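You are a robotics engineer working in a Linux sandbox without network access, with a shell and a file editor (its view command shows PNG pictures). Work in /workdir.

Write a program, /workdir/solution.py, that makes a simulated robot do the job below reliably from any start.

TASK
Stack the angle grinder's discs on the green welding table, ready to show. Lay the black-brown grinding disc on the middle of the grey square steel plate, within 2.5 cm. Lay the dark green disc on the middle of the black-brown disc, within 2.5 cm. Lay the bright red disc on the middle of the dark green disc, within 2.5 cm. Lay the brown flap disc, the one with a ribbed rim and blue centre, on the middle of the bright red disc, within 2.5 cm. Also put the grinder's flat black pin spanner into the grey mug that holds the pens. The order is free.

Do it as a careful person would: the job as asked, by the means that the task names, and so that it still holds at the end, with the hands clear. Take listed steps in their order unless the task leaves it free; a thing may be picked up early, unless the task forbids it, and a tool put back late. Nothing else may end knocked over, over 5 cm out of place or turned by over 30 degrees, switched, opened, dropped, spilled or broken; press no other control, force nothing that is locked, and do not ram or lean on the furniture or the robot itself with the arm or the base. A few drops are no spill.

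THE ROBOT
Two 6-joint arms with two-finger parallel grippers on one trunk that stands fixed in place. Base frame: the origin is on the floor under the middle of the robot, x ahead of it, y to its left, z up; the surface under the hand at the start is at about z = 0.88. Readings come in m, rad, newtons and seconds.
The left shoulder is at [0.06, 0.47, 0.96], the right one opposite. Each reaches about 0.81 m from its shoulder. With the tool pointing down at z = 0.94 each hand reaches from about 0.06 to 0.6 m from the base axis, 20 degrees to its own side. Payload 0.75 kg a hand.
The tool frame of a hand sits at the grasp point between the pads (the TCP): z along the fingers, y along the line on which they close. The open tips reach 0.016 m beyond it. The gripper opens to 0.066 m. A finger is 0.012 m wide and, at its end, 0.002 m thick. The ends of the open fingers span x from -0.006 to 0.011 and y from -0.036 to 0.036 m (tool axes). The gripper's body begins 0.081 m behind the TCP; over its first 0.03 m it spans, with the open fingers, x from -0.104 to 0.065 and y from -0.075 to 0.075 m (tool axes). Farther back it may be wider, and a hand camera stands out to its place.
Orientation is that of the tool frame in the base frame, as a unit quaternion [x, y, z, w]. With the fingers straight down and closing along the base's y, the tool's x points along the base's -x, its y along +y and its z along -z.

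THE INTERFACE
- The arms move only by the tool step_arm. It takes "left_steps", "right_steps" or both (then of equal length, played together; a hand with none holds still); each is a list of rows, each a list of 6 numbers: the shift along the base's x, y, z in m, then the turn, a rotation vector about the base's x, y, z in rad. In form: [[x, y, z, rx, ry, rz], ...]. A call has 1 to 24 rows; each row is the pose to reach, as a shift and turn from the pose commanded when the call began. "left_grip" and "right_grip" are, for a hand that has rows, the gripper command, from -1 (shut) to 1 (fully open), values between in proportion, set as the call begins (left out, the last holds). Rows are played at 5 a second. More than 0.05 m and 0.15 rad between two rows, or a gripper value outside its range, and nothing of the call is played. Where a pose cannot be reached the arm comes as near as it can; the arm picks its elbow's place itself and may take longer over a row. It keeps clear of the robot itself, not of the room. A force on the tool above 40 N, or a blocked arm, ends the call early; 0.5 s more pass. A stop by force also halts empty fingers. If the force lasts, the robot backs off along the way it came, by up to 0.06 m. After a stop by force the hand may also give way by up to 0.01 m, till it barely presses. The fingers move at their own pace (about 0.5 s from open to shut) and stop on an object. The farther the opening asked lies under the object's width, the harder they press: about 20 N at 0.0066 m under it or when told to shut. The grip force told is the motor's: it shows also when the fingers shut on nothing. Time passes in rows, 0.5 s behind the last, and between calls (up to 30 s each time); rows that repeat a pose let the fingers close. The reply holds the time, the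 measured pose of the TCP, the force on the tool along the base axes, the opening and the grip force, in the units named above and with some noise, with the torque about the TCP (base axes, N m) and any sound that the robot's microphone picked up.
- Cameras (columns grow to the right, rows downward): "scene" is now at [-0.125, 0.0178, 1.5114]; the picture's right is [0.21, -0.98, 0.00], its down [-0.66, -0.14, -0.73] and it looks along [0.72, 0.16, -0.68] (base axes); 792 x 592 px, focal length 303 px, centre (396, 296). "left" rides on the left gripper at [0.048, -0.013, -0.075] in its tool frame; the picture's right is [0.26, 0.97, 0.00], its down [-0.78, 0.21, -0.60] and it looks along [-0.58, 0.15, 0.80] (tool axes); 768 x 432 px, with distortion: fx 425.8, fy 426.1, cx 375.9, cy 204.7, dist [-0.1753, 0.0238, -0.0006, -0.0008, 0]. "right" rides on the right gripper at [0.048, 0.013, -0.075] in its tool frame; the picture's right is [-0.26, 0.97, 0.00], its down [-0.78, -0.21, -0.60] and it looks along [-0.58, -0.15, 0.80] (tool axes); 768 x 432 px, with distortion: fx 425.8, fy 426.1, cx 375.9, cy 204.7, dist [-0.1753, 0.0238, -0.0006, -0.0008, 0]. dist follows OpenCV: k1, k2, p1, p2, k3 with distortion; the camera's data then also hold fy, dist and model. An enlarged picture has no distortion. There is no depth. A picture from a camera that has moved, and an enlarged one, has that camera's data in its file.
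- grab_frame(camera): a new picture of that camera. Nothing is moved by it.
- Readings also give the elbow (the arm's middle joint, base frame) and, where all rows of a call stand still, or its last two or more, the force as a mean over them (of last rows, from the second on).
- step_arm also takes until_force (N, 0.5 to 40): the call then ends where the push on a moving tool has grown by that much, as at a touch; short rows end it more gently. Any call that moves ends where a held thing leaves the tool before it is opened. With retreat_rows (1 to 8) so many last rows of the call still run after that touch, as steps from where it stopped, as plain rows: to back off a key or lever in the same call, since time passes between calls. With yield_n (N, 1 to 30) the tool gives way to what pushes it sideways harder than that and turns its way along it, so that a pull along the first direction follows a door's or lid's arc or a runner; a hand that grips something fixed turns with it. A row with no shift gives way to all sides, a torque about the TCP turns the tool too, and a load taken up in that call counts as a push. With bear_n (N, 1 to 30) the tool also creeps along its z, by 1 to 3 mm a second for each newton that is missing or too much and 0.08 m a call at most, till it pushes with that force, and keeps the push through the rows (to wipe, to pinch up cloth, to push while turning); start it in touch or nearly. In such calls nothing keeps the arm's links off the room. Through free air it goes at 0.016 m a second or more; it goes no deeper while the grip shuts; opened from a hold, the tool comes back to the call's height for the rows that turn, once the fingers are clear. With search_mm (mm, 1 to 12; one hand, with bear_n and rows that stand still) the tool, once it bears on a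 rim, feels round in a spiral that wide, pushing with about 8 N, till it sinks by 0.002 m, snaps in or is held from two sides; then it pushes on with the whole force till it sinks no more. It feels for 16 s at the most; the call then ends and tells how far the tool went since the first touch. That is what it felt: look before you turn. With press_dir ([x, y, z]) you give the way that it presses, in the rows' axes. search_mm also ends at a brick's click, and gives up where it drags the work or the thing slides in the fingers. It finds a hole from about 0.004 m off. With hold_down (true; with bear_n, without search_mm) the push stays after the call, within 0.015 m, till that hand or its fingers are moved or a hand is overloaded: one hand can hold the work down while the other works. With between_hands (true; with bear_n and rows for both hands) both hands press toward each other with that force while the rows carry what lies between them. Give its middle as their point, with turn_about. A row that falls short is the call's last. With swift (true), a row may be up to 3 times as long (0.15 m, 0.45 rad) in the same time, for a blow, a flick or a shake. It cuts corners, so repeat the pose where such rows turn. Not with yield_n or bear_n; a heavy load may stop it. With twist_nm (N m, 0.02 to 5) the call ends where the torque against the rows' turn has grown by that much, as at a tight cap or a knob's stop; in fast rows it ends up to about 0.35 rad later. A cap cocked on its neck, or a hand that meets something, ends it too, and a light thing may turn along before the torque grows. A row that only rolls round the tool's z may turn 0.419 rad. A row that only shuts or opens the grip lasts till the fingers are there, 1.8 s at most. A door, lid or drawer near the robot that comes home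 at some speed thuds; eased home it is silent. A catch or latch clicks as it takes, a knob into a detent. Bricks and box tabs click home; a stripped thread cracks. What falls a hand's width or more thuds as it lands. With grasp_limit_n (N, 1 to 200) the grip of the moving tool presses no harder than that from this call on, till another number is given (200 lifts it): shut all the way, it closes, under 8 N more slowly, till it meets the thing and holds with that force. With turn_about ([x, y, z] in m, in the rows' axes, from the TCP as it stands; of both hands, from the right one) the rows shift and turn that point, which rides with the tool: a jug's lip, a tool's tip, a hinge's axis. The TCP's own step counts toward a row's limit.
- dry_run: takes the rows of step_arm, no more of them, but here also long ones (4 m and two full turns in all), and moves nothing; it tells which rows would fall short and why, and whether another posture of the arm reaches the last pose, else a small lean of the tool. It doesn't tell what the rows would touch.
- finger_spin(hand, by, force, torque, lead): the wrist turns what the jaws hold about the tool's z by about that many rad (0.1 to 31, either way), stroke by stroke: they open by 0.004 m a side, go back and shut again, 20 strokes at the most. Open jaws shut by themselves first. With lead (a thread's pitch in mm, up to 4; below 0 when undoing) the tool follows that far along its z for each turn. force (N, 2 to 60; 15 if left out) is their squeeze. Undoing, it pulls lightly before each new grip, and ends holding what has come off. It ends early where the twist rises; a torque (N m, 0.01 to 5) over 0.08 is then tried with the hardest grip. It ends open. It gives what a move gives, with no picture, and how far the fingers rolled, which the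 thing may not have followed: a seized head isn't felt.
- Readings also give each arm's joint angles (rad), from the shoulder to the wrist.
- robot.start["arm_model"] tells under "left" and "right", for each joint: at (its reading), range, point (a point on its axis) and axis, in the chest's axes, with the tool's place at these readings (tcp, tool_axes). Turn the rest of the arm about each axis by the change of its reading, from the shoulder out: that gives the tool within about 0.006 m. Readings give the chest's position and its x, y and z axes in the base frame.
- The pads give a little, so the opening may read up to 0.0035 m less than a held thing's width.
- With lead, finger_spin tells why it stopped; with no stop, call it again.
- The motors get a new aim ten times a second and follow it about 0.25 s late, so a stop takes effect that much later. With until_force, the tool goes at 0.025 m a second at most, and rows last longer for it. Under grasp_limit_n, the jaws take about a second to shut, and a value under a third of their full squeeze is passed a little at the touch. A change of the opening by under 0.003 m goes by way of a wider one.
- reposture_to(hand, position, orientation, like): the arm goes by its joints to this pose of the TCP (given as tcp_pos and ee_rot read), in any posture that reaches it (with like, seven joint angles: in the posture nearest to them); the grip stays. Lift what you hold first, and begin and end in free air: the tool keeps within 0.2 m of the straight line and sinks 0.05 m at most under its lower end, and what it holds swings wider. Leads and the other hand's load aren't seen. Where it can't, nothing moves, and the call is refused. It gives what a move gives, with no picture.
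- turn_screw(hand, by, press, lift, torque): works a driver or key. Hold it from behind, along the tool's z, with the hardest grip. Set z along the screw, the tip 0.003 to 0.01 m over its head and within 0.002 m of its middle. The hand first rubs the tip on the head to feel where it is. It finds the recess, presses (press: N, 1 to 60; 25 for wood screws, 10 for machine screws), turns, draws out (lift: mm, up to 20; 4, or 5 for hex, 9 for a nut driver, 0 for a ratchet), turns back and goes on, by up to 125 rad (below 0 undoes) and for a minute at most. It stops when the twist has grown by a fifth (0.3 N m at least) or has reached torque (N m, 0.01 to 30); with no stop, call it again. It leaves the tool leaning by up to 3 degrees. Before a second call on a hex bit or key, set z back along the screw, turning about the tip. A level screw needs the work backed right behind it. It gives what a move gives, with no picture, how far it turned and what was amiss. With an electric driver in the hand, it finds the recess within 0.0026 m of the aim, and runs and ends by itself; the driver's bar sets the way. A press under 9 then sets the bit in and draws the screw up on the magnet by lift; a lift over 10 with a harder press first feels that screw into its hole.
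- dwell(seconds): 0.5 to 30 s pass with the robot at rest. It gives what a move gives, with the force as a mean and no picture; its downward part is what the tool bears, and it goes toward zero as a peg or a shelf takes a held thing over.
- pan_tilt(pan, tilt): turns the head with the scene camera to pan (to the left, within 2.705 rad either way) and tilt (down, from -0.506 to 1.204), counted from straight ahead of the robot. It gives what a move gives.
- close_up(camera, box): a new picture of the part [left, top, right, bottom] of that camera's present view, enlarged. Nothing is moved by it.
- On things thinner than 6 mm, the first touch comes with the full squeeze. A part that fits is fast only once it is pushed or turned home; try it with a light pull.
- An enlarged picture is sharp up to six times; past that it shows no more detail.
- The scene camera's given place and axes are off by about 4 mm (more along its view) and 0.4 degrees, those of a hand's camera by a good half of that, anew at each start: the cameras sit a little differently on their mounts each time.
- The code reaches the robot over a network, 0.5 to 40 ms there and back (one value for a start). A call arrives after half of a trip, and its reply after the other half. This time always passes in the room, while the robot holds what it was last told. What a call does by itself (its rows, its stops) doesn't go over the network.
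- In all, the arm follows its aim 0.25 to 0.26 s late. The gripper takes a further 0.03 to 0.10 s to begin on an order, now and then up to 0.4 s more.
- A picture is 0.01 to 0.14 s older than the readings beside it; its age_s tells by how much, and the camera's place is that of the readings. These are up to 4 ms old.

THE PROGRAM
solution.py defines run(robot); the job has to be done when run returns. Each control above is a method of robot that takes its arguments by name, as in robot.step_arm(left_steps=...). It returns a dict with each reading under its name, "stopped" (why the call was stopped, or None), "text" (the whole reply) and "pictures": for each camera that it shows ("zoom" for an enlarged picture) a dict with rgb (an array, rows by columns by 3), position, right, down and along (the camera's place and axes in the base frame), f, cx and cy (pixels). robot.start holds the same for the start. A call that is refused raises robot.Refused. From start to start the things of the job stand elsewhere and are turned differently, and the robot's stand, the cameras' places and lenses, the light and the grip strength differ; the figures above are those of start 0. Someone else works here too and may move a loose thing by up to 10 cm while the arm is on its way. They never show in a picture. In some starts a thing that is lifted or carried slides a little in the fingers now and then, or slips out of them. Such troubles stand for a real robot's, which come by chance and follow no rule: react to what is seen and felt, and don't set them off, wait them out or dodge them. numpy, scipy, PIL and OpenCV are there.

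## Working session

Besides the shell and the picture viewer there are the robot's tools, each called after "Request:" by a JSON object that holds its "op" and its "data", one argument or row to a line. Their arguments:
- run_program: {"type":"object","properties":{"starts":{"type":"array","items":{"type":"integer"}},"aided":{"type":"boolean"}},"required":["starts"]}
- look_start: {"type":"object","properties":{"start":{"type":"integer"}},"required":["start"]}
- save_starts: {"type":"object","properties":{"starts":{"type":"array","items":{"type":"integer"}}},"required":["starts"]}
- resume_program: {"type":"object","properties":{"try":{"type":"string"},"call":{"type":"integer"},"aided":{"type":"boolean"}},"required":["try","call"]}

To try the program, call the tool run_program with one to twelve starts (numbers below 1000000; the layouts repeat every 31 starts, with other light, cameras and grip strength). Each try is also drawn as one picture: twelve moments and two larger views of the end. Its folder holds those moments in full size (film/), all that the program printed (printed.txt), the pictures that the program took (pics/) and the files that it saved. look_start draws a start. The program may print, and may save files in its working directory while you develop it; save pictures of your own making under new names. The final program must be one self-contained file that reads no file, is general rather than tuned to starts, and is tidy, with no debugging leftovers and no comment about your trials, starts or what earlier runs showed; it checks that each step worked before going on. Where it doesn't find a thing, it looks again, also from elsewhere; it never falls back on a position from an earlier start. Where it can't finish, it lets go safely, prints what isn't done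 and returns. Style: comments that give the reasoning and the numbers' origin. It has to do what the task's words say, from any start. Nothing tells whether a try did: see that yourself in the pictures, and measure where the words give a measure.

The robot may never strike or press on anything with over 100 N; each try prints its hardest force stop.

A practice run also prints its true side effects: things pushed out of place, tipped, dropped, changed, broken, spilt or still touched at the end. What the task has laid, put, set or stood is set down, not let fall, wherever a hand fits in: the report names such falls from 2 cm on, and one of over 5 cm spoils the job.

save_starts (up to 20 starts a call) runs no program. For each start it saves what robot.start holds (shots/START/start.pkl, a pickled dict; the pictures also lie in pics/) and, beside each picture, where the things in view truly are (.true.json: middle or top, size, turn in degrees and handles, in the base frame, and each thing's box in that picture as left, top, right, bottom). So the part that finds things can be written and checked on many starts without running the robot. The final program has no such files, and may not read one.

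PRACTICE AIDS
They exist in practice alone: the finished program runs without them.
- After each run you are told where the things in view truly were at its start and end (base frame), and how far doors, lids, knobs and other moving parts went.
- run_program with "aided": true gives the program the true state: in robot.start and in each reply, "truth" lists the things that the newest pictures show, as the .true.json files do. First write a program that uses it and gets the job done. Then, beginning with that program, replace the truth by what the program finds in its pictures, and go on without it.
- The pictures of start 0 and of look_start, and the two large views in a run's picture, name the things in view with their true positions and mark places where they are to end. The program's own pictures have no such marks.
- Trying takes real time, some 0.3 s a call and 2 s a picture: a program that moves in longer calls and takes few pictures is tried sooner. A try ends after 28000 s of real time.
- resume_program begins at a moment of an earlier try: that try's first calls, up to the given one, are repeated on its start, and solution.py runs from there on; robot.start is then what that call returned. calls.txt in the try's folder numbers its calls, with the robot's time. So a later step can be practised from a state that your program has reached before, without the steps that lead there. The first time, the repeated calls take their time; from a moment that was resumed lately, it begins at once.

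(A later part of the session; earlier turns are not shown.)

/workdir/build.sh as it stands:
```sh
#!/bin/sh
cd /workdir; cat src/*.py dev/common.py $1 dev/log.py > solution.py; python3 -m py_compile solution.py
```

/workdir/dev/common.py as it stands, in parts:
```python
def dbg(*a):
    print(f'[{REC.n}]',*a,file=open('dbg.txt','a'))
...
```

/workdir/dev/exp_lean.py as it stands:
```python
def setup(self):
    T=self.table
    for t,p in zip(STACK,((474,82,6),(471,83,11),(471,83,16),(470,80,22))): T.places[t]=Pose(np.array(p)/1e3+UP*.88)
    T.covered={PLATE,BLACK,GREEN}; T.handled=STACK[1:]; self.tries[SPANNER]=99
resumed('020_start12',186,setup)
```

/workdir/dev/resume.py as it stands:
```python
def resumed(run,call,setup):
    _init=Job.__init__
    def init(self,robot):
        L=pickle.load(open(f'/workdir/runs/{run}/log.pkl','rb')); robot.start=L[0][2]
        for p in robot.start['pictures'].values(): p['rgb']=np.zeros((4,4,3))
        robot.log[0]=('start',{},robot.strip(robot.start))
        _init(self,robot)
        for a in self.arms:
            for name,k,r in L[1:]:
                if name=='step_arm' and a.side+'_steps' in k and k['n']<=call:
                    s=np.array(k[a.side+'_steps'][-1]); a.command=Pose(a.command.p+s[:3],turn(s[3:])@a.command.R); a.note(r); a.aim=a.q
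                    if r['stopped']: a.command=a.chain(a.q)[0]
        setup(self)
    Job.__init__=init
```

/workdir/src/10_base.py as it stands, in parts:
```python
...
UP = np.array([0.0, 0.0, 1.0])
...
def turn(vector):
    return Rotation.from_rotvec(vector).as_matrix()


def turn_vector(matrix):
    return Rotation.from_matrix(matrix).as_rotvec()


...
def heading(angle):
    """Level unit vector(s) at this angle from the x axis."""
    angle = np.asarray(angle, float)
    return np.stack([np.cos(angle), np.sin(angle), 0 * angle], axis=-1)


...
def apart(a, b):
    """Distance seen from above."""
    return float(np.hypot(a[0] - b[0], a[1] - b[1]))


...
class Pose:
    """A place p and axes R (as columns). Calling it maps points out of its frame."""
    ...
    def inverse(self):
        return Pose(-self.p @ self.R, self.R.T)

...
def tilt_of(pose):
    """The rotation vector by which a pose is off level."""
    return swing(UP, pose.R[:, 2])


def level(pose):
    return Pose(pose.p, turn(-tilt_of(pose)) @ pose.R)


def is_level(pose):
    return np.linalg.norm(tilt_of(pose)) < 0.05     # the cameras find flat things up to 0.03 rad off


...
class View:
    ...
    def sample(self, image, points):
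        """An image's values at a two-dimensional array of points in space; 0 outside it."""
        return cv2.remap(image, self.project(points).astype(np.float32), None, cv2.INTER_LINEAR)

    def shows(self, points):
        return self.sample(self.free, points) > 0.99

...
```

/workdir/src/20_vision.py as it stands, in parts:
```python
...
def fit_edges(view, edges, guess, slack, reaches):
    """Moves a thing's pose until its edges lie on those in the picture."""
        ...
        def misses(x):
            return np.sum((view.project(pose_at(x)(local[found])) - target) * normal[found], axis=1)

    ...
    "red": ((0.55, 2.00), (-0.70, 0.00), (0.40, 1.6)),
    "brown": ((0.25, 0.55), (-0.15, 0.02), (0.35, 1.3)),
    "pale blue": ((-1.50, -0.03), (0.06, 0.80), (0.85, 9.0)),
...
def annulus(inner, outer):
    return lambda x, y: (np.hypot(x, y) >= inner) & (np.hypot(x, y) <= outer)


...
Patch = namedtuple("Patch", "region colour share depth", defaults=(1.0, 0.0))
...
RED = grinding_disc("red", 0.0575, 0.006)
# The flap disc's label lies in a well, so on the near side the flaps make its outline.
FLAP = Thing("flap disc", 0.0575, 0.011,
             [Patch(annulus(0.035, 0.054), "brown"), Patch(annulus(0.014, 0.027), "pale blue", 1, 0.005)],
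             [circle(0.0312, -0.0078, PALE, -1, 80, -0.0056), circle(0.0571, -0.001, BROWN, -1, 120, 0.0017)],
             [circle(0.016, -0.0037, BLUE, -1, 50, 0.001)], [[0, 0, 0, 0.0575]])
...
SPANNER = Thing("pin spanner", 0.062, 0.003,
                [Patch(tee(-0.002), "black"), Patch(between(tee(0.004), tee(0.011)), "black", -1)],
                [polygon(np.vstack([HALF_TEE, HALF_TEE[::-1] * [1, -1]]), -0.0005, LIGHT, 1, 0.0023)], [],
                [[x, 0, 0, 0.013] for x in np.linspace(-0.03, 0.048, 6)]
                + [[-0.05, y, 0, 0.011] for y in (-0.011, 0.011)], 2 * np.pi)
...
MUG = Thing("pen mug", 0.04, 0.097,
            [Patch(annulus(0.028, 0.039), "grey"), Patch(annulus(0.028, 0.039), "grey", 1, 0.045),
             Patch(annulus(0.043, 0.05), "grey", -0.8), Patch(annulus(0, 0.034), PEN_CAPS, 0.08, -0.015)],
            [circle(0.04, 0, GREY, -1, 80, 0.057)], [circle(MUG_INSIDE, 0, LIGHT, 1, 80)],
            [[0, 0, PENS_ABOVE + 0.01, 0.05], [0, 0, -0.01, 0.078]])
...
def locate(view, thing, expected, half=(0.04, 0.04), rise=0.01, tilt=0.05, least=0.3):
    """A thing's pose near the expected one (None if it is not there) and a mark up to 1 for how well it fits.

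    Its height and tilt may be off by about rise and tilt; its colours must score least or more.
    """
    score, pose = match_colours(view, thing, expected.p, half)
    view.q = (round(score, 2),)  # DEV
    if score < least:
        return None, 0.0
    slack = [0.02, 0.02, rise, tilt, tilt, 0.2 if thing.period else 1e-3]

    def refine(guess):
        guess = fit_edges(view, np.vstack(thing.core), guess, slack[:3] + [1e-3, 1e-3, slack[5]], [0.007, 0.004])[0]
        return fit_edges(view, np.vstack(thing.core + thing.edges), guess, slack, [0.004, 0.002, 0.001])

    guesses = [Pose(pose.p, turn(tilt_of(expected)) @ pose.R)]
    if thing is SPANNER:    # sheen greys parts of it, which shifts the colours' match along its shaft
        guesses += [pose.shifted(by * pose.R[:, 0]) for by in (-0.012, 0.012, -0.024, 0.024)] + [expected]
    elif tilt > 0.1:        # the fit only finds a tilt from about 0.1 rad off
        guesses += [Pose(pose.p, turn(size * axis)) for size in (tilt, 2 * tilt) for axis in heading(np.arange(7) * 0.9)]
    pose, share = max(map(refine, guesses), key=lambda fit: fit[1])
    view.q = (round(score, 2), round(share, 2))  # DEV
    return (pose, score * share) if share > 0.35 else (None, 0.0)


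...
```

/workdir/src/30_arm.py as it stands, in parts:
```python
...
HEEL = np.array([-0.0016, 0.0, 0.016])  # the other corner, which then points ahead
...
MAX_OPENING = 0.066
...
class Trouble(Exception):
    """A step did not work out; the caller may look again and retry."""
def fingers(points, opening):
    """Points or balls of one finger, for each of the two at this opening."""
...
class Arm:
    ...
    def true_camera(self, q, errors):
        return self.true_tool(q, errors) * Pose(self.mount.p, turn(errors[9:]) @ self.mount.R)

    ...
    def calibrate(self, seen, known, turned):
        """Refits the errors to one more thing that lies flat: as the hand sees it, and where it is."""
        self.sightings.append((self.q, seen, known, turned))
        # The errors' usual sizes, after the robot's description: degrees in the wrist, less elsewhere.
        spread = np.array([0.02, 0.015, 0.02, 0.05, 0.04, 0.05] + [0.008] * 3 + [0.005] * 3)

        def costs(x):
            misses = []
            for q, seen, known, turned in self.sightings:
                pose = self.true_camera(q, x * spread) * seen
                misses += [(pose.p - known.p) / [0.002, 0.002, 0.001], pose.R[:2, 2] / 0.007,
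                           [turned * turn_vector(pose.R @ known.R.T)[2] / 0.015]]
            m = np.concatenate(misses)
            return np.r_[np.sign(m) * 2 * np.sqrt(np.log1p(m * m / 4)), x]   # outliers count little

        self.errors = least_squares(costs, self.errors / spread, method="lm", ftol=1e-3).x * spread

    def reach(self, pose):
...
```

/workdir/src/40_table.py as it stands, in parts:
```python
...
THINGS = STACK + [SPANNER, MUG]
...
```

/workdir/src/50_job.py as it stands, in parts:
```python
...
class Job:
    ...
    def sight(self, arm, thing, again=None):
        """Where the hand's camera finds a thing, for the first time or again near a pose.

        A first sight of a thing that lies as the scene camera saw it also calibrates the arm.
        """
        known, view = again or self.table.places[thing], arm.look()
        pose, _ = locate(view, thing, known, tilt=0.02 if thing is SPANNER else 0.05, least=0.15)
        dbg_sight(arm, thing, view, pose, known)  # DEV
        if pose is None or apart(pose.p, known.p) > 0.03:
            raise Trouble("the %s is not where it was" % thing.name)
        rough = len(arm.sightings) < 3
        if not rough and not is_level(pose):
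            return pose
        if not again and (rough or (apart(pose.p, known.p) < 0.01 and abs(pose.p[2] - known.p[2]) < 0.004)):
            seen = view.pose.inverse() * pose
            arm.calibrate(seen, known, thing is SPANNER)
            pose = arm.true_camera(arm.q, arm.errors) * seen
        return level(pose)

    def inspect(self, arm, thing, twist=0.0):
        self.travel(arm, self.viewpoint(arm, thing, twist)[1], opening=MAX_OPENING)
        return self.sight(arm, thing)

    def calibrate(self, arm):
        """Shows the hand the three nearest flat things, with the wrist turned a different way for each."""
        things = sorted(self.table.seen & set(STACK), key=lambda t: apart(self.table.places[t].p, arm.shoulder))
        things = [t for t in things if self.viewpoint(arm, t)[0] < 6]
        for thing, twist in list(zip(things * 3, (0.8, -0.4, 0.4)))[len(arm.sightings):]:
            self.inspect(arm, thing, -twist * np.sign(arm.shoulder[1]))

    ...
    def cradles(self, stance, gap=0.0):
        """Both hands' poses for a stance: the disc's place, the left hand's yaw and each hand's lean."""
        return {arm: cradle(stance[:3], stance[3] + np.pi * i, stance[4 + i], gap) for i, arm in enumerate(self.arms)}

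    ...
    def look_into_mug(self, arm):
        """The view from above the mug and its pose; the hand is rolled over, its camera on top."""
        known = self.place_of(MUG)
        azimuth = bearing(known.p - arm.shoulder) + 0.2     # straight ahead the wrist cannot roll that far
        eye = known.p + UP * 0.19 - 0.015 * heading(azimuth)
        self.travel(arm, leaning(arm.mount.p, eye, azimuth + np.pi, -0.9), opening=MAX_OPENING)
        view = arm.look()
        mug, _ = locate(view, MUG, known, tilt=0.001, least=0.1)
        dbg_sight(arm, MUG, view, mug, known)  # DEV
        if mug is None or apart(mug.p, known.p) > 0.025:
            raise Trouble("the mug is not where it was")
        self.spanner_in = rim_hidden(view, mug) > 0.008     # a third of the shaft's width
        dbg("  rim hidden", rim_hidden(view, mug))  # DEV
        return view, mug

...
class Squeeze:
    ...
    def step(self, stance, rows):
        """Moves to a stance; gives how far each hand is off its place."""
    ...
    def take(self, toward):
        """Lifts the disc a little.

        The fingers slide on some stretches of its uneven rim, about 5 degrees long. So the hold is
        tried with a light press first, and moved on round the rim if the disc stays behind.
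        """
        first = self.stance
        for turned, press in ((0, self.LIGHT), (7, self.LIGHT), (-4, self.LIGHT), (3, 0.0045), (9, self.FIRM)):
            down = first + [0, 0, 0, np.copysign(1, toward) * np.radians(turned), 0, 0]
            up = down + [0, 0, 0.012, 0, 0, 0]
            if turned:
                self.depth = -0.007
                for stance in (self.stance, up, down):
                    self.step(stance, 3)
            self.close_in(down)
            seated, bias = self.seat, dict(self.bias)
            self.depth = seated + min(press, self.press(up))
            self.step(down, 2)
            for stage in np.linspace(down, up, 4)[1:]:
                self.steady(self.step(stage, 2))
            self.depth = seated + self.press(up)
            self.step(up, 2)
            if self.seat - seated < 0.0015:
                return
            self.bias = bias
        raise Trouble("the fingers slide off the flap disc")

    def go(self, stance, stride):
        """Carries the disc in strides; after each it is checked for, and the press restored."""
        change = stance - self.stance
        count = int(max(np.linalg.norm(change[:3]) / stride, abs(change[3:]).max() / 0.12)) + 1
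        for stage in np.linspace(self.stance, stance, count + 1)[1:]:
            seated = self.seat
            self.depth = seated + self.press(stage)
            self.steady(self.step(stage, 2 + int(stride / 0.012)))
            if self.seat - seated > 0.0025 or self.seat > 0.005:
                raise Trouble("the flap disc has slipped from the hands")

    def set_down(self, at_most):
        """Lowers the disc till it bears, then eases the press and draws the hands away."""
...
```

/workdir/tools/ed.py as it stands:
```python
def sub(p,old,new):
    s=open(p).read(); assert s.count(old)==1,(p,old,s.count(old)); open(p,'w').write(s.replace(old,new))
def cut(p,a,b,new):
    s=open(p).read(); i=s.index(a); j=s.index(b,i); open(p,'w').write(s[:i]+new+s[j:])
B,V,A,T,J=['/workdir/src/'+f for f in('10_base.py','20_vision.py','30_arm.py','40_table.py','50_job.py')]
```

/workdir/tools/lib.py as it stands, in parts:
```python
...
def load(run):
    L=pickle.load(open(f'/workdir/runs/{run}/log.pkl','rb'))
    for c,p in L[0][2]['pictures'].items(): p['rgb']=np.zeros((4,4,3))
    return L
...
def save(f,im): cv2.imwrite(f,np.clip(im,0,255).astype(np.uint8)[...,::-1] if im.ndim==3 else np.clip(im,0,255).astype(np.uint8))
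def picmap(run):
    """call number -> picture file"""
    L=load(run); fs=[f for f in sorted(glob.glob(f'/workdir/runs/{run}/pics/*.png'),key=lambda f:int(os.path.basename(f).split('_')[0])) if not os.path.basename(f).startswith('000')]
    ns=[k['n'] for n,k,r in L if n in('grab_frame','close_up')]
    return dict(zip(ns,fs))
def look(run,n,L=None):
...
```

```bash
cd /workdir && cat > /tmp/t2.py <<'EOF'
exec(open('/workdir/tools/lib.py').read())
run='022_start12'; L=load(run); ims=[]
print(len(picmap(run)),len(glob.glob(f'/workdir/runs/{run}/pics/*.png')), list(picmap(run).items())[:3])
for n,c in ((8,[.39,.136,.903]),(40,[.39,.136,.903]),(57,[.364,.12,.891]),(31,[.385,.14,.903])):
    v=look(run,n,L)
    for nm,r,z in (('brown',.045,0),('label',.022,-.005),('table',.075,-.011)):
        pts=np.array(c)+r*heading(np.radians([np.arange(360)]))+UP*z; col=v.sample(v.colour,pts)[v.shows(pts)]+.03
        print(n,nm,np.percentile(np.log(col[:,0]/col[:,1]),[20,50,80]).round(2),np.percentile(np.log(col[:,2]/col[:,1]),[20,50,80]).round(2),np.percentile(col[:,1],[20,50,80]).round(2), np.median(v.sample(v.rgb,pts)[v.shows(pts)],0))
    ims.append(v.rgb)
save('/tmp/m.png',np.vstack([np.hstack(ims[:2]),np.hstack(ims[2:])]))
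EOF
python3 /tmp/t2.py
```

```text
62 62 [(2, '/workdir/runs/022_start12/pics/223_scene.png'), (3, '/workdir/runs/022_start12/pics/224_zoom.png'), (4, '/workdir/runs/022_start12/pics/225_zoom.png')]
8 brown [0.27 0.28 0.29] [-0.1  -0.09 -0.09] [0.75 0.86 0.94] [197.3101 143.6128 135.3618]
8 label [-0.11 -0.06 -0.03] [-0.03 -0.03  0.01] [1.41 1.49 1.49] [246.5889 254.0625 254.4814]
8 table [-0.17 -0.15  0.01] [-0.19 -0.18 -0.17] [0.68 0.88 1.07] [154.6875 149.75   131.5312]
40 brown [0.27 0.29 0.3 ] [-0.1  -0.09 -0.09] [0.91 1.05 1.17] [180.1582 130.5557 121.813 ]
40 label [-0.22 -0.11 -0.1 ] [0.03 0.04 0.16] [1.58 1.8  1.84] [210.0933 227.4414 245.5762]
40 table [-0.18 -0.17  0.28] [-0.21 -0.19 -0.1 ] [0.85 0.93 1.22] [103.8809 114.9609  97.7607]
57 brown [-0.14  0.05  0.27] [-0.17 -0.09 -0.04] [0.45 0.96 1.14] [133.6367 130.4971 117.6592]
57 label [-0.09  0.15  0.27] [-0.06 -0.01  0.05] [0.34 0.48 1.28] [80.2871 66.3564 73.002 ]
57 table [-0.17 -0.15  0.22] [-0.19 -0.17 -0.09] [1.02 1.06 1.12] [128.2969 145.3027 125.2422]
31 brown [0.26 0.32 0.34] [-0.08 -0.07 -0.06] [0.77 0.89 0.96] [147.5205 110.9277 101.3887]
31 label [-0.13 -0.08 -0.07] [0.09 0.1  0.18] [1.21 1.32 1.47] [151.7285 167.6357 191.4824]
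31 table [-0.15  0.06  0.33] [-0.2  -0.17 -0.06] [0.77 0.98 1.05] [113.2734 121.3379 103.0415]
```

View /tmp/m.png

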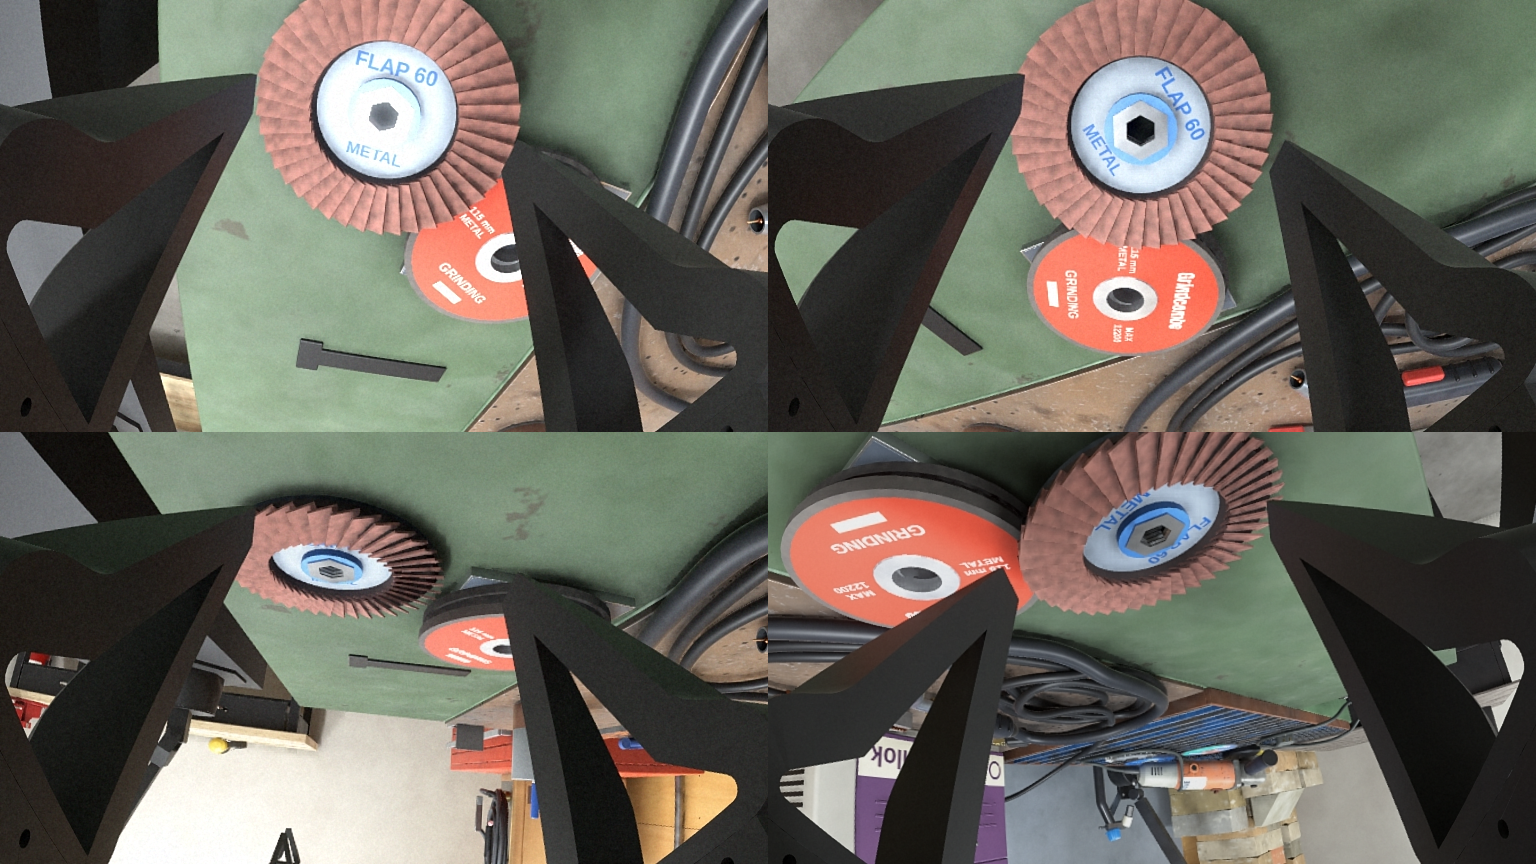

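```bash
cd /workdir && cat > /tmp/e4.py <<'EOF'
exec(open('/workdir/tools/ed.py').read())
sub(V,'"brown": ((0.25, 0.55), (-0.15, 0.02), (0.35, 1.3)),','"brown": ((0.20, 0.55), (-0.15, 0.02), (0.35, 1.4)),')
sub(V,'''Patch(annulus(0.014, 0.027), "pale blue", 1, 0.005)],''','''Patch(annulus(0.014, 0.027), ("pale blue", "steel"), 1, 0.005)],''')
sub(V,"# The flap disc's label lies in a well, so on the near side the flaps make its outline.","# The flap disc's label looks white in a bright picture. It lies in a well, so on the near side the\n# flaps make its outline.")
sub(V,'''    guesses = [Pose(pose.p, turn(tilt_of(expected)) @ pose.R)]
''','''    guesses = [Pose(pose.p, turn(tilt_of(expected)) @ pose.R)] + [expected] * (apart(pose.p, expected.p) < 0.04)
''')
sub(V,'(-0.012, 0.012, -0.024, 0.024)] + [expected]','(-0.012, 0.012, -0.024, 0.024)]')
sub(J,'''        pose, _ = locate(view, thing, known, tilt=0.02 if thing is SPANNER else 0.05, least=0.15)''','''        # Seen this close and flat, colours wash out, so the edges decide.
        pose, _ = locate(view, thing, known, tilt=0.02 if thing is SPANNER else 0.05, least=0.02)''')
sub(J,'locate(view, MUG, known, tilt=0.001, least=0.1)','locate(view, MUG, known, tilt=0.001, least=0.02)')
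EOF
python3 /tmp/e4.py; cat > /tmp/t2.py <<'EOF'
exec(open('/workdir/tools/lib.py').read())
run='022_start12'; L=load(run)
for n,e in ((8,Pose([.383,.142,.903],turn(np.radians([-7,-9.5,0])))),(57,Pose([.359,.126,.891]))):
    v=look(run,n,L); p,m=locate(v,FLAP,e,least=.02); print(v.q,p and (p.p,np.degrees(tilt_of(p))))
for run,n in (('020_start11',5),('020_start11',6),('020_start1',5),('020_start1',6),('020_start12',5),('020_start12',6),('020_start9',5),('020_start9',6)):
    v=look(run,n); out=[]
    for d in THINGS:
        p,m=locate(v,d,Pose([.43,-.28 if n==5 else .28,.88+d.height]),(.27,.34),.01,.01); out.append(d.name[:4]+str(v.q))
    print(run,*out)
EOF
python3 /tmp/t2.py; ./build.sh "dev/resume.py dev/exp_lean.py"
```

```text
(0.78, 0.71) (array([0.3909, 0.1375, 0.9016]), array([-8.3645, -9.9532,  0.    ]))
(0.35, 0.7) (array([0.3445, 0.1158, 0.8866]), array([ 2.6051,  3.2042, -0.    ]))
020_start11 stee(1.0, 0.98) blac(0.25,) dark(0.78, 1.0) red (0.78, 1.0) flap(0.86, 0.98) pin (0.99, 0.95) pen (0.62, 0.89)
020_start11 stee(0.53, 0.34) blac(0.77, 1.0) dark(0.1,) red (0.1,) flap(1.0, 0.97) pin (0.8, 0.7) pen (0.36, 0.24)
020_start1 stee(1.0, 1.0) blac(0.24,) dark(0.8, 0.94) red (0.74, 1.0) flap(0.13,) pin (0.99, 0.95) pen (0.62, 0.89)
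020_start1 stee(1.0, 1.0) blac(0.78, 1.0) dark(0.79, 0.93) red (0.09,) flap(1.0, 0.99) pin (0.8, 0.7) pen (0.35, 0.25)
020_start12 stee(0.5, 1.0) blac(0.21,) dark(0.79, 1.0) red (0.76, 1.0) flap(0.14,) pin (0.99, 0.99) pen (0.53, 0.86)
020_start12 stee(1.0, 1.0) blac(0.77, 1.0) dark(0.79, 1.0) red (0.1,) flap(1.0, 1.0) pin (0.83, 0.4) pen (0.24,)
020_start9 stee(0.71, 1.0) blac(0.23,) dark(0.8, 1.0) red (0.78, 1.0) flap(0.9, 1.0) pin (0.99, 0.95) pen (0.62, 0.91)
020_start9 stee(1.0, 1.0) blac(0.78, 1.0) dark(0.13,) red (0.1,) flap(1.0, 0.99) pin (0.82, 0.71) pen (0.39, 0.26)
```

Request:
{"op": "resume_program", "data": {
  "try": "020_start12",
  "call": 186
}}

```text
start 12: the program ran to its end; ended at 880 s after 418 calls; force stops 0; side effects: none; picture: runs/023_start12/film.png
truly, at the start (base frame, m): worn grinding disc middle [0.345, 0.315, 0.882], turned -90.0 degrees; square steel plate middle [0.479, 0.076, 0.883], turned 175.0 degrees; green grinding disc middle [0.352, 0.024, 0.882], turned 178.0 degrees; red grinding disc middle [0.434, -0.334, 0.883], turned -63.0 degrees; flap disc middle [0.342, 0.173, 0.885], turned -2.0 degrees; pin spanner middle [0.431, -0.08, 0.881], turned -90.0 degrees; pen mug middle [0.615, -0.193, 0.931], turned -90.0 degrees; blue paint pen middle [0.594, -0.155, 0.955], turned -85.0 degrees; green paint pen middle [0.607, -0.159, 0.95], turned -85.0 degrees; yellow paint pen middle [0.619, -0.192, 0.95], turned -85.0 degrees
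truly, at the end (base frame, m): worn grinding disc middle [0.477, 0.076, 0.888], turned -122.0 degrees; square steel plate middle [0.479, 0.076, 0.883], turned 175.0 degrees; green grinding disc middle [0.476, 0.076, 0.893], turned 177.0 degrees; red grinding disc middle [0.475, 0.073, 0.899], turned -35.0 degrees; flap disc middle [0.354, 0.09, 0.885], turned -11.0 degrees; pin spanner middle [0.431, -0.08, 0.881], turned -90.0 degrees; pen mug middle [0.615, -0.193, 0.931], turned -90.0 degrees
truly, parts that move: gun trigger slides from 0 (shut) to 5 (open) mm: -0 at the start, -0 to -0 on the way, -0 at the end; earth clamp lever turns from 0 (shut) to 22 (open) degrees: -0 at the start, -0 to -0 on the way, -0 at the end; wire speed dial turns from 0 (shut) to 270 (open) degrees: 135 at the start, 135 to 135 on the way, 135 at the end
Not done: the flap disc is not in its place in the stack.
Not done: the pin spanner was not seen in the mug.
```

```bash
cd /workdir && grep -E "STEP|TROUBLE|see|flap [0-9]|touch|push" runs/023_start12/dbg.txt | cut -c1-130; awk '/STEP flap disc 2/,/STEP flap disc 3/' runs/023_start12/dbg.txt | grep sq | cut -c1-140 | head -48
```

```text
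[8]   see left flap disc (0.78, 0.7) [ 7.4 -4.4 -1.2] [-9.9  8.4]
[10]   see left red disc (0.54, 0.74) [ 1.2 -3.  -0.4] [ 0.5 -2.1]
[12]   see left flap disc (0.82, 0.89) [-0.2  0.2 -0.1] [-9.3  6.7]
[15]   see right red disc (0.8, 0.7) [ 4.8 -5.9  6.3] [ 2.  -3.2]
[17]   see right flap disc (0.66, 0.78) [1.  0.8 0.4] [-8.8  7.1]
[19]   see right red disc (0.82, 0.7) [-1.  -1.3  0.5] [ 0.3 -0.1]
[24] STEP flap disc 1
[24]  push left cost 2.0 0.0 [0.34  0.12  0.891] [ 0.4507  0.1728  0.8971 -0.7924 -0.1068 -0.1053  0.    ]
[26]   see left flap disc (0.89, 0.91) [ 0.3  0.9 -0.1] [-9.5  6.1]
[41] STEP flap disc 2
[41]  flap 0.9 [ 0.3533  0.1254  0.891  -1.7453  0.61    0.61  ] 1.9 [ 0.4703  0.0797  0.913  -1.8326  0.73    0.73  ]
[43]   see left flap disc (0.55, 0.65) [-3.8 -4.5 -0.6] [ 3.  -1.1]
[48]   touch flap left lean 0.61 2.6
[50]   see right flap disc (0.81, 0.75) [1.1 0.1 1.3] [ 0.3 -0. ]
[57]   touch flap right lean 0.61 -0.4
[104] TROUBLE the fingers slide off the flap disc
[113] STEP flap disc 3
[113]  flap 0.9 [ 0.3559  0.1271  0.891  -1.7453  0.61    0.61  ] 1.9 [ 0.4702  0.0796  0.913  -1.8326  0.73    0.73  ]
[115]   see left flap disc (0.49, 0.65) [-3.6 -6.2 -0.9] [ 3.5 -1.2]
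[119]   touch flap left lean 0.61 3.1
[121]   see right flap disc (0.8, 0.73) [ 0.5 -0.2  0.3] [0.4 0.3]
[127]   touch flap right lean 0.61 -0.4
[178] TROUBLE the flap disc has slipped from the hands
[188] STEP flap disc 4
[188]  push left cost 2.2 0.0 [0.34  0.08  0.891] [ 0.4355  0.1624  0.8971 -0.834  -0.1111 -0.1008  0.    ]
[190]   see left flap disc (0.9, 0.88) [1.  0.8 0.1] [-12.4   3.5]
[205] STEP flap disc 5
[205]  flap 0.6 [ 0.3483  0.0924  0.891  -1.4835  0.61    0.61  ] 1.9 [ 0.4704  0.0797  0.913  -1.8326  0.73    0.73  ]
[207]   see left flap disc (0.51, 0.64) [-3.2 -6.  -2.2] [ 3.1 -0.6]
[213]   touch flap left lean 0.61 3.9
[215]   see right flap disc (0.8, 0.73) [ 1.  -0.2 -0.4] [-0.2 -0.4]
[220]   touch flap right lean 0.61 0.0
[267] TROUBLE the fingers slide off the flap disc
[276] STEP flap disc 6
[276]  flap 0.6 [ 0.3486  0.0926  0.891  -1.4835  0.61    0.61  ] 1.9 [ 0.4703  0.0796  0.913  -1.8326  0.73    0.73  ]
[278]   see left flap disc (0.53, 0.64) [-3.1 -5.4 -1.9] [ 3.2 -0.7]
[282]   touch flap left lean 0.61 3.5
[284]   see right flap disc (0.78, 0.71) [0.7 0.3 0. ] [-0.3 -0.3]
[290]   touch flap right lean 0.61 -0.5
[337] TROUBLE the fingers slide off the flap disc
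[346] STEP flap disc 7
[346]  flap 0.6 [ 0.3491  0.0922  0.891  -1.4835  0.61    0.61  ] 1.9 [ 0.4703  0.0797  0.913  -1.8326  0.73    0.73  ]
[348]   see left flap disc (0.51, 0.68) [-3.2 -6.4 -1.3] [ 3.1 -0.7]
[352]   touch flap left lean 0.61 3.2
[354]   see right flap disc (0.76, 0.71) [ 0.1 -0.2 -0.1] [-0.2 -0.2]
[360]   touch flap right lean 0.61 -0.7
[409] TROUBLE the fingers slide off the flap disc
[58]    sq [ 0.352  0.123  0.892 -1.745] depth -1.0 seat -2.0 [ 1.9  0.9 -0.1] [-0.3 -2.9 -0.2] 0.382:14 0.507:20
[59]    sq [ 0.352  0.123  0.892 -1.745] depth 4.5 seat 1.6 [ 2.7 -1.1 -0. ] [-0.1  2.6  0.1] 0.383:17 0.512:26
[60]    sq [ 0.352  0.123  0.892 -1.745] depth 4.6 seat 1.6 [ 2.8 -1.4  0.2] [0.3 2.2 0.1] 0.383:6 0.513:5
[61]    sq [ 0.352  0.123  0.896 -1.745] depth 4.6 seat 1.3 [ 2.1 -0.7 -2.9] [-0.2  2.3 -1.9] 0.383:9 0.514:13
[62]    sq [ 0.352  0.123  0.9   -1.745] depth 4.6 seat 3.4 [-1.3 -4.  -2.5] [ 0.7  2.5 -2.4] 0.385:10 0.515:10
[63]    sq [ 0.352  0.123  0.904 -1.745] depth 4.6 seat 4.1 [-1.2 -4.6  0.6] [1.1 3.3 0.5] 0.386:10 0.517:10
[64]    sq [ 0.352  0.123  0.904 -1.745] depth 7.6 seat 7.8 [-1.3 -7.2  1.4] [0.2 8.4 1.4] 0.386:12 0.521:22
[65]    sq [ 0.352  0.123  0.904 -1.745] depth -7.0 seat -6.9 [ 1.2  6.8 -2.3] [-0.3 -7.  -2.2] 0.382:15 0.507:23
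[66]    sq [ 0.352  0.123  0.904 -1.868] depth -7.0 seat -7.5 [ 2.5  7.8 -0. ] [-2.9 -6.3 -1.4] 0.402:14 0.499:23
[67]    sq [ 0.352  0.123  0.892 -1.868] depth -7.0 seat -7.3 [3.3 7.7 0.2] [-3.7 -5.6  1.5] 0.399:9 0.497:8
[68]    sq [ 0.352  0.123  0.892 -1.868] depth -1.0 seat -1.9 [0.8 1.1 0.5] [-1.6 -2.1  0.2] 0.400:12 0.503:20
[69]    sq [ 0.352  0.123  0.892 -1.868] depth 4.5 seat 1.3 [ 2.2 -1.1  0.3] [0.2 2.2 0.2] 0.402:16 0.507:24
[70]    sq [ 0.352  0.123  0.892 -1.868] depth 4.3 seat 1.3 [ 2.3 -1.2  0.3] [0.5 2.  0.2] 0.402:14 0.508:17
[71]    sq [ 0.352  0.123  0.896 -1.868] depth 4.3 seat 1.5 [ 0.8 -1.7 -1.5] [ 0.4  1.6 -3.4] 0.404:6 0.508:10
[72]    sq [ 0.352  0.123  0.9   -1.868] depth 4.3 seat 2.5 [-0.5 -3.1 -2.2] [ 0.7  1.9 -1. ] 0.404:9 0.510:10
[73]    sq [ 0.352  0.123  0.904 -1.868] depth 4.3 seat 3.2 [-0.4 -3.4 -1.5] [0.5 2.9 1. ] 0.406:9 0.511:8
[74]    sq [ 0.352  0.123  0.904 -1.868] depth 7.3 seat 6.4 [-2.1 -6.2 -0.3] [-0.2  6.6  1.3] 0.407:6 0.513:22
[75]    sq [ 0.352  0.123  0.904 -1.868] depth -7.0 seat -8.1 [ 2.4  8.9 -4.4] [-3.  -6.4 -1.6] 0.403:11 0.500:23
[76]    sq [ 0.352  0.123  0.904 -1.676] depth -7.0 seat -8.0 [ 1.2  8.2 -3.8] [-3.5 -7.4 -0.2] 0.371:16 0.509:20
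[77]    sq [ 0.352  0.123  0.892 -1.676] depth -7.0 seat -6.8 [1.8 7.2 0.2] [-2.3 -6.2  0.2] 0.368:10 0.509:6
[78]    sq [ 0.352  0.123  0.892 -1.676] depth -1.0 seat -2.2 [2.3 2.6 0.3] [-2.3 -1.4  0.2] 0.370:14 0.513:21
[79]    sq [ 0.352  0.123  0.892 -1.676] depth 4.5 seat 1.6 [ 2.3 -1.   0.4] [ 0.1  2.4 -0.1] 0.371:15 0.517:25
[80]    sq [ 0.352  0.123  0.892 -1.676] depth 4.6 seat 1.7 [ 2.9 -0.6 -0.1] [1.6 3.  1.5] 0.371:10 0.519:6
[81]    sq [ 0.352  0.123  0.896 -1.676] depth 4.6 seat 1.3 [ 2.9 -0.6 -3.3] [ 1.7  2.2 -2.4] 0.372:11 0.519:10
[82]    sq [ 0.352  0.123  0.9   -1.676] depth 4.6 seat 4.0 [-2.  -4.2 -2.8] [-1.4  3.9 -1.7] 0.373:10 0.519:10
[83]    sq [ 0.352  0.123  0.904 -1.676] depth 4.6 seat 3.5 [-0.5 -4.4 -0.9] [-0.2  2.5 -1. ] 0.376:10 0.521:9
[84]    sq [ 0.352  0.123  0.904 -1.676] depth 7.6 seat 7.0 [-0.9 -6.9  0.3] [0.6 7.1 2.5] 0.377:10 0.525:23
[85]    sq [ 0.352  0.123  0.904 -1.676] depth -7.0 seat -7.7 [ 0.2  7.6 -4.1] [-0.4 -7.9 -1.8] 0.371:15 0.511:24
[86]    sq [ 0.352  0.123  0.904 -1.798] depth -7.0 seat -7.3 [ 2.   7.2 -0.7] [-2.7 -6.8 -2.2] 0.391:14 0.502:23
[87]    sq [ 0.352  0.123  0.892 -1.798] depth -7.0 seat -7.2 [2.7 7.4 0.3] [-1.8 -6.4  1.1] 0.387:9 0.501:8
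[88]    sq [ 0.352  0.123  0.892 -1.798] depth -1.0 seat -2.2 [3.9 2.  0.2] [-1.3 -1.5  0.1] 0.390:15 0.506:21
[89]    sq [ 0.352  0.123  0.892 -1.798] depth 4.5 seat 1.5 [ 2.7 -1.3  0. ] [0.8 2.4 0.1] 0.391:15 0.510:26
[90]    sq [ 0.352  0.123  0.892 -1.798] depth 6.0 seat 1.8 [ 3.2 -1.2 -0.1] [1.5 2.9 0.1] 0.391:11 0.511:29
[91]    sq [ 0.352  0.123  0.896 -1.798] depth 6.0 seat 1.5 [ 2.2 -0.9 -3.9] [ 0.8  2.5 -2.5] 0.391:10 0.512:14
[92]    sq [ 0.352  0.123  0.9   -1.798] depth 6.0 seat 1.3 [ 1.1 -1.3 -2.9] [-0.   1.6 -4.3] 0.393:11 0.512:12
[93]    sq [ 0.352  0.123  0.904 -1.798] depth 6.0 seat 1.4 [ 1.7 -2.  -0.4] [ 0.2  1.2 -4.2] 0.396:10 0.514:10
[94]    sq [ 0.352  0.123  0.904 -1.798] depth 7.5 seat 6.4 [-1.2 -7.   0.9] [-1.6  6.3  4.4] 0.396:6 0.516:22
[95]    sq [ 0.352  0.123  0.904 -1.798] depth -7.0 seat -7.2 [ 0.7  7.7 -5.3] [-1.9 -6.5 -1.7] 0.389:13 0.504:23
[96]    sq [ 0.352  0.123  0.904 -1.902] depth -7.0 seat -7.3 [ 2.7  7.4 -1.5] [-3.6 -5.9 -2.1] 0.408:13 0.497:23
[97]    sq [ 0.352  0.123  0.892 -1.902] depth -7.0 seat -6.8 [3.6 6.7 0.2] [-3.7 -5.1  0.4] 0.405:10 0.497:7
[98]    sq [ 0.352  0.123  0.892 -1.902] depth -1.0 seat -1.3 [ 1.1 -0.1  1. ] [-1.9 -1.7  0.1] 0.407:13 0.501:20
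[99]    sq [ 0.352  0.123  0.892 -1.902] depth 4.5 seat 1.3 [ 2.2 -1.6  1. ] [0.6 1.5 0. ] 0.408:15 0.505:26
[100]    sq [ 0.352  0.123  0.892 -1.902] depth 7.3 seat 1.6 [ 3.9 -1.   0.4] [ 2.2  2.8 -0.1] 0.408:19 0.508:32
[101]    sq [ 0.352  0.123  0.896 -1.902] depth 7.3 seat 1.7 [ 3.4 -1.3 -1.9] [ 3.   2.3 -3. ] 0.410:9 0.509:14
[102]    sq [ 0.352  0.123  0.9   -1.902] depth 7.3 seat 1.9 [ 1.8 -1.9 -4. ] [ 2.1  2.  -6.7] 0.410:12 0.510:9
[103]    sq [ 0.352  0.123  0.904 -1.902] depth 7.3 seat 6.6 [-4.3 -6.4 -1.5] [-2.4  6.9  1.8] 0.410:9 0.512:10
[104]    sq [ 0.352  0.123  0.904 -1.902] depth 7.3 seat 6.8 [-2.4 -7.   2. ] [-0.9  6.9  2. ] 0.412:13 0.512:12
```

```bash
cd /workdir && cat > /tmp/e5.py <<'EOF'
exec(open('/workdir/tools/ed.py').read())
sub(A,'pose.R[:2, 2] / 0.007,','(pose.R - known.R)[:2, 2] / 0.007,')
sub(A,'Refits the errors to one more thing that lies flat: as','Refits the errors to one more thing: as')
cut(J,'        rough = len(arm.sightings) < 3','    def inspect(','''        agrees = np.all(abs(np.r_[pose.p - known.p, tilt_of(pose) - tilt_of(known)]) < [0.01, 0.01, 0.004, 0.08, 0.08, 1])
        if not again and (agrees or len(arm.sightings) < 3):
            seen = view.pose.inverse() * pose
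            arm.calibrate(seen, known, thing is SPANNER)
            pose = arm.true_camera(arm.q, arm.errors) * seen
        return level(pose) if is_level(pose) else pose

''')
EOF
python3 /tmp/e5.py; ./build.sh "dev/resume.py dev/exp_lean.py"
```

```text
(no output)
```

Request:
{"op": "resume_program", "data": {
  "try": "020_start12",
  "call": 186
}}

```text
start 12: the program ran to its end; ended at 451 s after 106 calls; force stops 0; side effects: none; picture: runs/024_start12/film.png
truly, at the start (base frame, m): worn grinding disc middle [0.345, 0.315, 0.882], turned -90.0 degrees; square steel plate middle [0.479, 0.076, 0.883], turned 175.0 degrees; green grinding disc middle [0.352, 0.024, 0.882], turned 178.0 degrees; red grinding disc middle [0.434, -0.334, 0.883], turned -63.0 degrees; flap disc middle [0.342, 0.173, 0.885], turned -2.0 degrees; pin spanner middle [0.431, -0.08, 0.881], turned -90.0 degrees; pen mug middle [0.615, -0.193, 0.931], turned -90.0 degrees; blue paint pen middle [0.594, -0.155, 0.955], turned -85.0 degrees; green paint pen middle [0.607, -0.159, 0.95], turned -85.0 degrees; yellow paint pen middle [0.619, -0.192, 0.95], turned -85.0 degrees
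truly, at the end (base frame, m): worn grinding disc middle [0.477, 0.076, 0.888], turned -122.0 degrees; square steel plate middle [0.479, 0.076, 0.883], turned 175.0 degrees; green grinding disc middle [0.476, 0.076, 0.893], turned 177.0 degrees; red grinding disc middle [0.475, 0.073, 0.899], turned -35.0 degrees; flap disc middle [0.475, 0.072, 0.907], turned -2.0 degrees; pin spanner middle [0.431, -0.08, 0.881], turned -90.0 degrees; pen mug middle [0.615, -0.193, 0.931], turned -90.0 degrees
truly, parts that move: gun trigger slides from 0 (shut) to 5 (open) mm: -0 at the start, -0 to -0 on the way, -0 at the end; earth clamp lever turns from 0 (shut) to 22 (open) degrees: -0 at the start, -0 to -0 on the way, -0 at the end; wire speed dial turns from 0 (shut) to 270 (open) degrees: 135 at the start, 135 to 135 on the way, 135 at the end
Not done: the pin spanner was not seen in the mug.
```

```bash
cd /workdir && grep -E "STEP|TROUBLE|see|flap [0-9]|touch|push" runs/024_start12/dbg.txt | cut -c1-130 | head -30; awk '/STEP flap disc 2/,/STEP flap disc 3/' runs/024_start12/dbg.txt | grep sq | cut -c1-140 | head -48
```

```text
[8]   see left flap disc (0.77, 0.72) [ 7.5 -4.4 -0.9] [-10.5   8. ]
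[10]   see left red disc (0.55, 0.7) [-0.1 -3.7  1.6] [-0.7 -1.5]
[12]   see left flap disc (0.82, 0.86) [ 0.1  0.3 -0.3] [-9.1  6.6]
[15]   see right red disc (0.8, 0.7) [ 4.7 -6.2  6.7] [ 2.1 -3.2]
[17]   see right flap disc (0.66, 0.74) [1.4 1.5 0.3] [-8.7  7.3]
[19]   see right red disc (0.83, 0.7) [-0.8 -1.7  0.1] [-0.3  0. ]
[24] STEP flap disc 1
[24]  push left cost 2.0 0.0 [0.34  0.12  0.891] [ 0.4508  0.1727  0.8971 -0.7924 -0.1068 -0.1053  0.    ]
[26]   see left flap disc (0.88, 0.9) [0.5 0.7 0.2] [-9.7  6.2]
[41] STEP flap disc 2
[41]  flap 0.9 [ 0.3535  0.1247  0.891  -1.7453  0.61    0.61  ] 1.9 [ 0.4703  0.0797  0.913  -1.8326  0.73    0.73  ]
[43]   see left flap disc (0.57, 0.68) [-1.9 -4.9 -1.2] [ 2.8 -0.8]
[48]   touch flap left lean 0.61 2.3
[50]   see right flap disc (0.82, 0.75) [ 1.1 -0.4  1.5] [ 0.1 -0.2]
[57]   touch flap right lean 0.61 -0.7
[80] TROUBLE the flap disc has slipped from the hands
[88] STEP flap disc 3
[88]  push left cost 0.1 0.066 [0.4714 0.0778 0.913 ] [ 0.3924  0.1147  0.92   -0.4366 -0.148  -0.3172  0.    ]
[90]   see left flap disc (0.85, 0.76) [ 0.1  0.1 -0.4] [0.1 0.3]
[58]    sq [ 0.354  0.123  0.892 -1.745] depth -1.0 seat -1.7 [ 2.  -0.1  0.3] [ 1.  -3.4  0.1] 0.385:6 0.507:21
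[59]    sq [ 0.354  0.123  0.892 -1.745] depth 4.5 seat 0.9 [ 3.1 -1.3 -0.1] [1.9 0.7 0.1] 0.386:15 0.511:27
[60]    sq [ 0.354  0.123  0.892 -1.745] depth 3.9 seat 0.8 [ 3.2 -0.9 -0.1] [2.3 0.8 0.3] 0.386:12 0.511:13
[61]    sq [ 0.354  0.123  0.896 -1.745] depth 3.9 seat 0.6 [ 2.1  0.  -3.3] [ 2.3  1.3 -0.9] 0.386:9 0.513:6
[62]    sq [ 0.354  0.123  0.9   -1.745] depth 3.9 seat 3.4 [-1.5 -3.8 -0.5] [-0.5  2.9 -2.3] 0.388:9 0.513:13
[63]    sq [ 0.354  0.123  0.904 -1.745] depth 3.9 seat 3.3 [-0.5 -4.4  0.4] [-0.4  2.3 -1.4] 0.390:10 0.514:9
[64]    sq [ 0.354  0.123  0.904 -1.745] depth 6.9 seat 7.0 [ 0.1 -7.   1. ] [0.5 7.1 1.1] 0.390:13 0.519:21
[65]    sq [ 0.354  0.123  0.904 -1.745] depth -7.0 seat -6.5 [ 1.1  6.2 -2.5] [ 1.1 -7.1 -2.2] 0.386:16 0.506:25
[66]    sq [ 0.354  0.123  0.904 -1.868] depth -7.0 seat -6.7 [2.  6.7 1.1] [-0.8 -6.5 -1.4] 0.406:14 0.499:24
[67]    sq [ 0.354  0.123  0.892 -1.868] depth -7.0 seat -6.9 [3.4 6.9 0.5] [-2.6 -5.7  1.6] 0.402:6 0.497:9
[68]    sq [ 0.354  0.123  0.892 -1.868] depth -1.0 seat -1.7 [1.3 0.4 1.6] [-0.5 -2.7  0.1] 0.404:14 0.502:21
[69]    sq [ 0.354  0.123  0.892 -1.868] depth -1.0 seat -1.0 [ 2.1 -0.1  0.2] [-0.1 -1.6  1. ] 0.403:9 0.502:10
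[70]    sq [ 0.354  0.123  0.892 -1.868] depth 4.5 seat 0.9 [ 3.8 -1.9 -0. ] [2.6 0.5 0.1] 0.406:18 0.506:29
[71]    sq [ 0.354  0.123  0.892 -1.868] depth 3.9 seat 0.9 [ 4.2 -1.5 -0. ] [3.1 0.8 0.3] 0.406:10 0.505:17
[72]    sq [ 0.354  0.123  0.896 -1.868] depth 3.9 seat 0.8 [ 2.5 -1.2 -3.4] [ 2.2  0.5 -1.4] 0.406:11 0.506:12
[73]    sq [ 0.354  0.123  0.9   -1.868] depth 3.9 seat 0.8 [ 0.6 -1.3 -2.6] [-0.   0.6 -4.9] 0.406:10 0.507:8
[74]    sq [ 0.354  0.123  0.904 -1.868] depth 3.9 seat 0.9 [-0.6 -1.  -3.2] [-0.8  0.9 -2.8] 0.407:11 0.508:12
[75]    sq [ 0.354  0.123  0.904 -1.868] depth 6.9 seat 1.2 [ 0.5  0.5 -2.5] [ 0.7  2.9 -0.5] 0.408:11 0.511:30
[76]    sq [ 0.354  0.123  0.914 -1.868] depth 7.2 seat 0.9 [ 1.4  0.  -1.8] [ 1.5  1.9 -3.6] 0.412:10 0.514:16
[77]    sq [ 0.354  0.123  0.925 -1.868] depth 6.9 seat 0.9 [ 2.  -0.  -1.3] [ 1.7  1.9 -1.6] 0.416:12 0.517:14
[78]    sq [ 0.383  0.112  0.925 -1.859] depth 6.9 seat 1.0 [-0.9  0.7  2.5] [-0.7  2.8  2.2] 0.438:17 0.517:4
[79]    sq [ 0.412  0.101  0.925 -1.85 ] depth 7.0 seat 0.8 [ 0.7 -0.7  1.5] [0.7 1.  4.5] 0.466:18 0.518:26
[80]    sq [ 0.441  0.09   0.925 -1.841] depth 6.8 seat 5.4 [-3.6 -6.8  2.6] [0.9 3.1 3. ] 0.492:17 0.523:20
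```

```bash
cd /workdir && cat > /tmp/e6.py <<'EOF'
exec(open('/workdir/tools/ed.py').read())
cut(A,'            misses = []\n            for q, seen','        self.errors = least_squares','''            misses = []
            for q, seen, known, turned in self.sightings:
                pose = self.true_camera(q, x * spread) * seen
                misses += [[turned * turn_vector(pose.R @ known.R.T)[2] / 0.015],
                           (pose.p - known.p) / [0.002, 0.002, 0.001], (pose.R - known.R)[:2, 2] / 0.007]
            m = np.concatenate(misses)
            # Outliers count little, but the last tilt counts in full: the hand is about to act on it.
            return np.r_[np.sign(m) * 2 * np.sqrt(np.log1p(m * m / 4)), misses[-1], x]

''')
sub(J,'''    def go(self, stance, stride):''','''    def heights(self):
        """How far up the rim each finger touches, as its hand's camera sees it."""
        heights = []
        for arm in self.bias:
            view = arm.look()
            guess = arm.tool * self.job.cradles(self.stance)[arm].inverse() * Pose(self.stance[:3])
            pose, share = fit_edges(view, np.vstack(FLAP.core + FLAP.edges), guess, [0.01] * 3 + [0.05, 0.05, 1e-3],
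                                    [0.005, 0.003, 0.002, 0.001])
            heights += [round(share, 2), ((pose.inverse() * arm.tool)(np.vstack(fingers([HEEL], MAX_OPENING)))[:, 2] * 1e3 + 11).round(1)]
        dbg("   heels", *heights)  # DEV

    def go(self, stance, stride):''')
sub(J,'''                raise Trouble("the flap disc has slipped from the hands")
''','''                raise Trouble("the flap disc has slipped from the hands")
            self.heights()
''')
sub(J,'''            self.step(down, 2)
''','''            self.step(down, 2)
            self.heights()
''')
EOF
python3 /tmp/e6.py; ./build.sh
```

```text
(no output)
```

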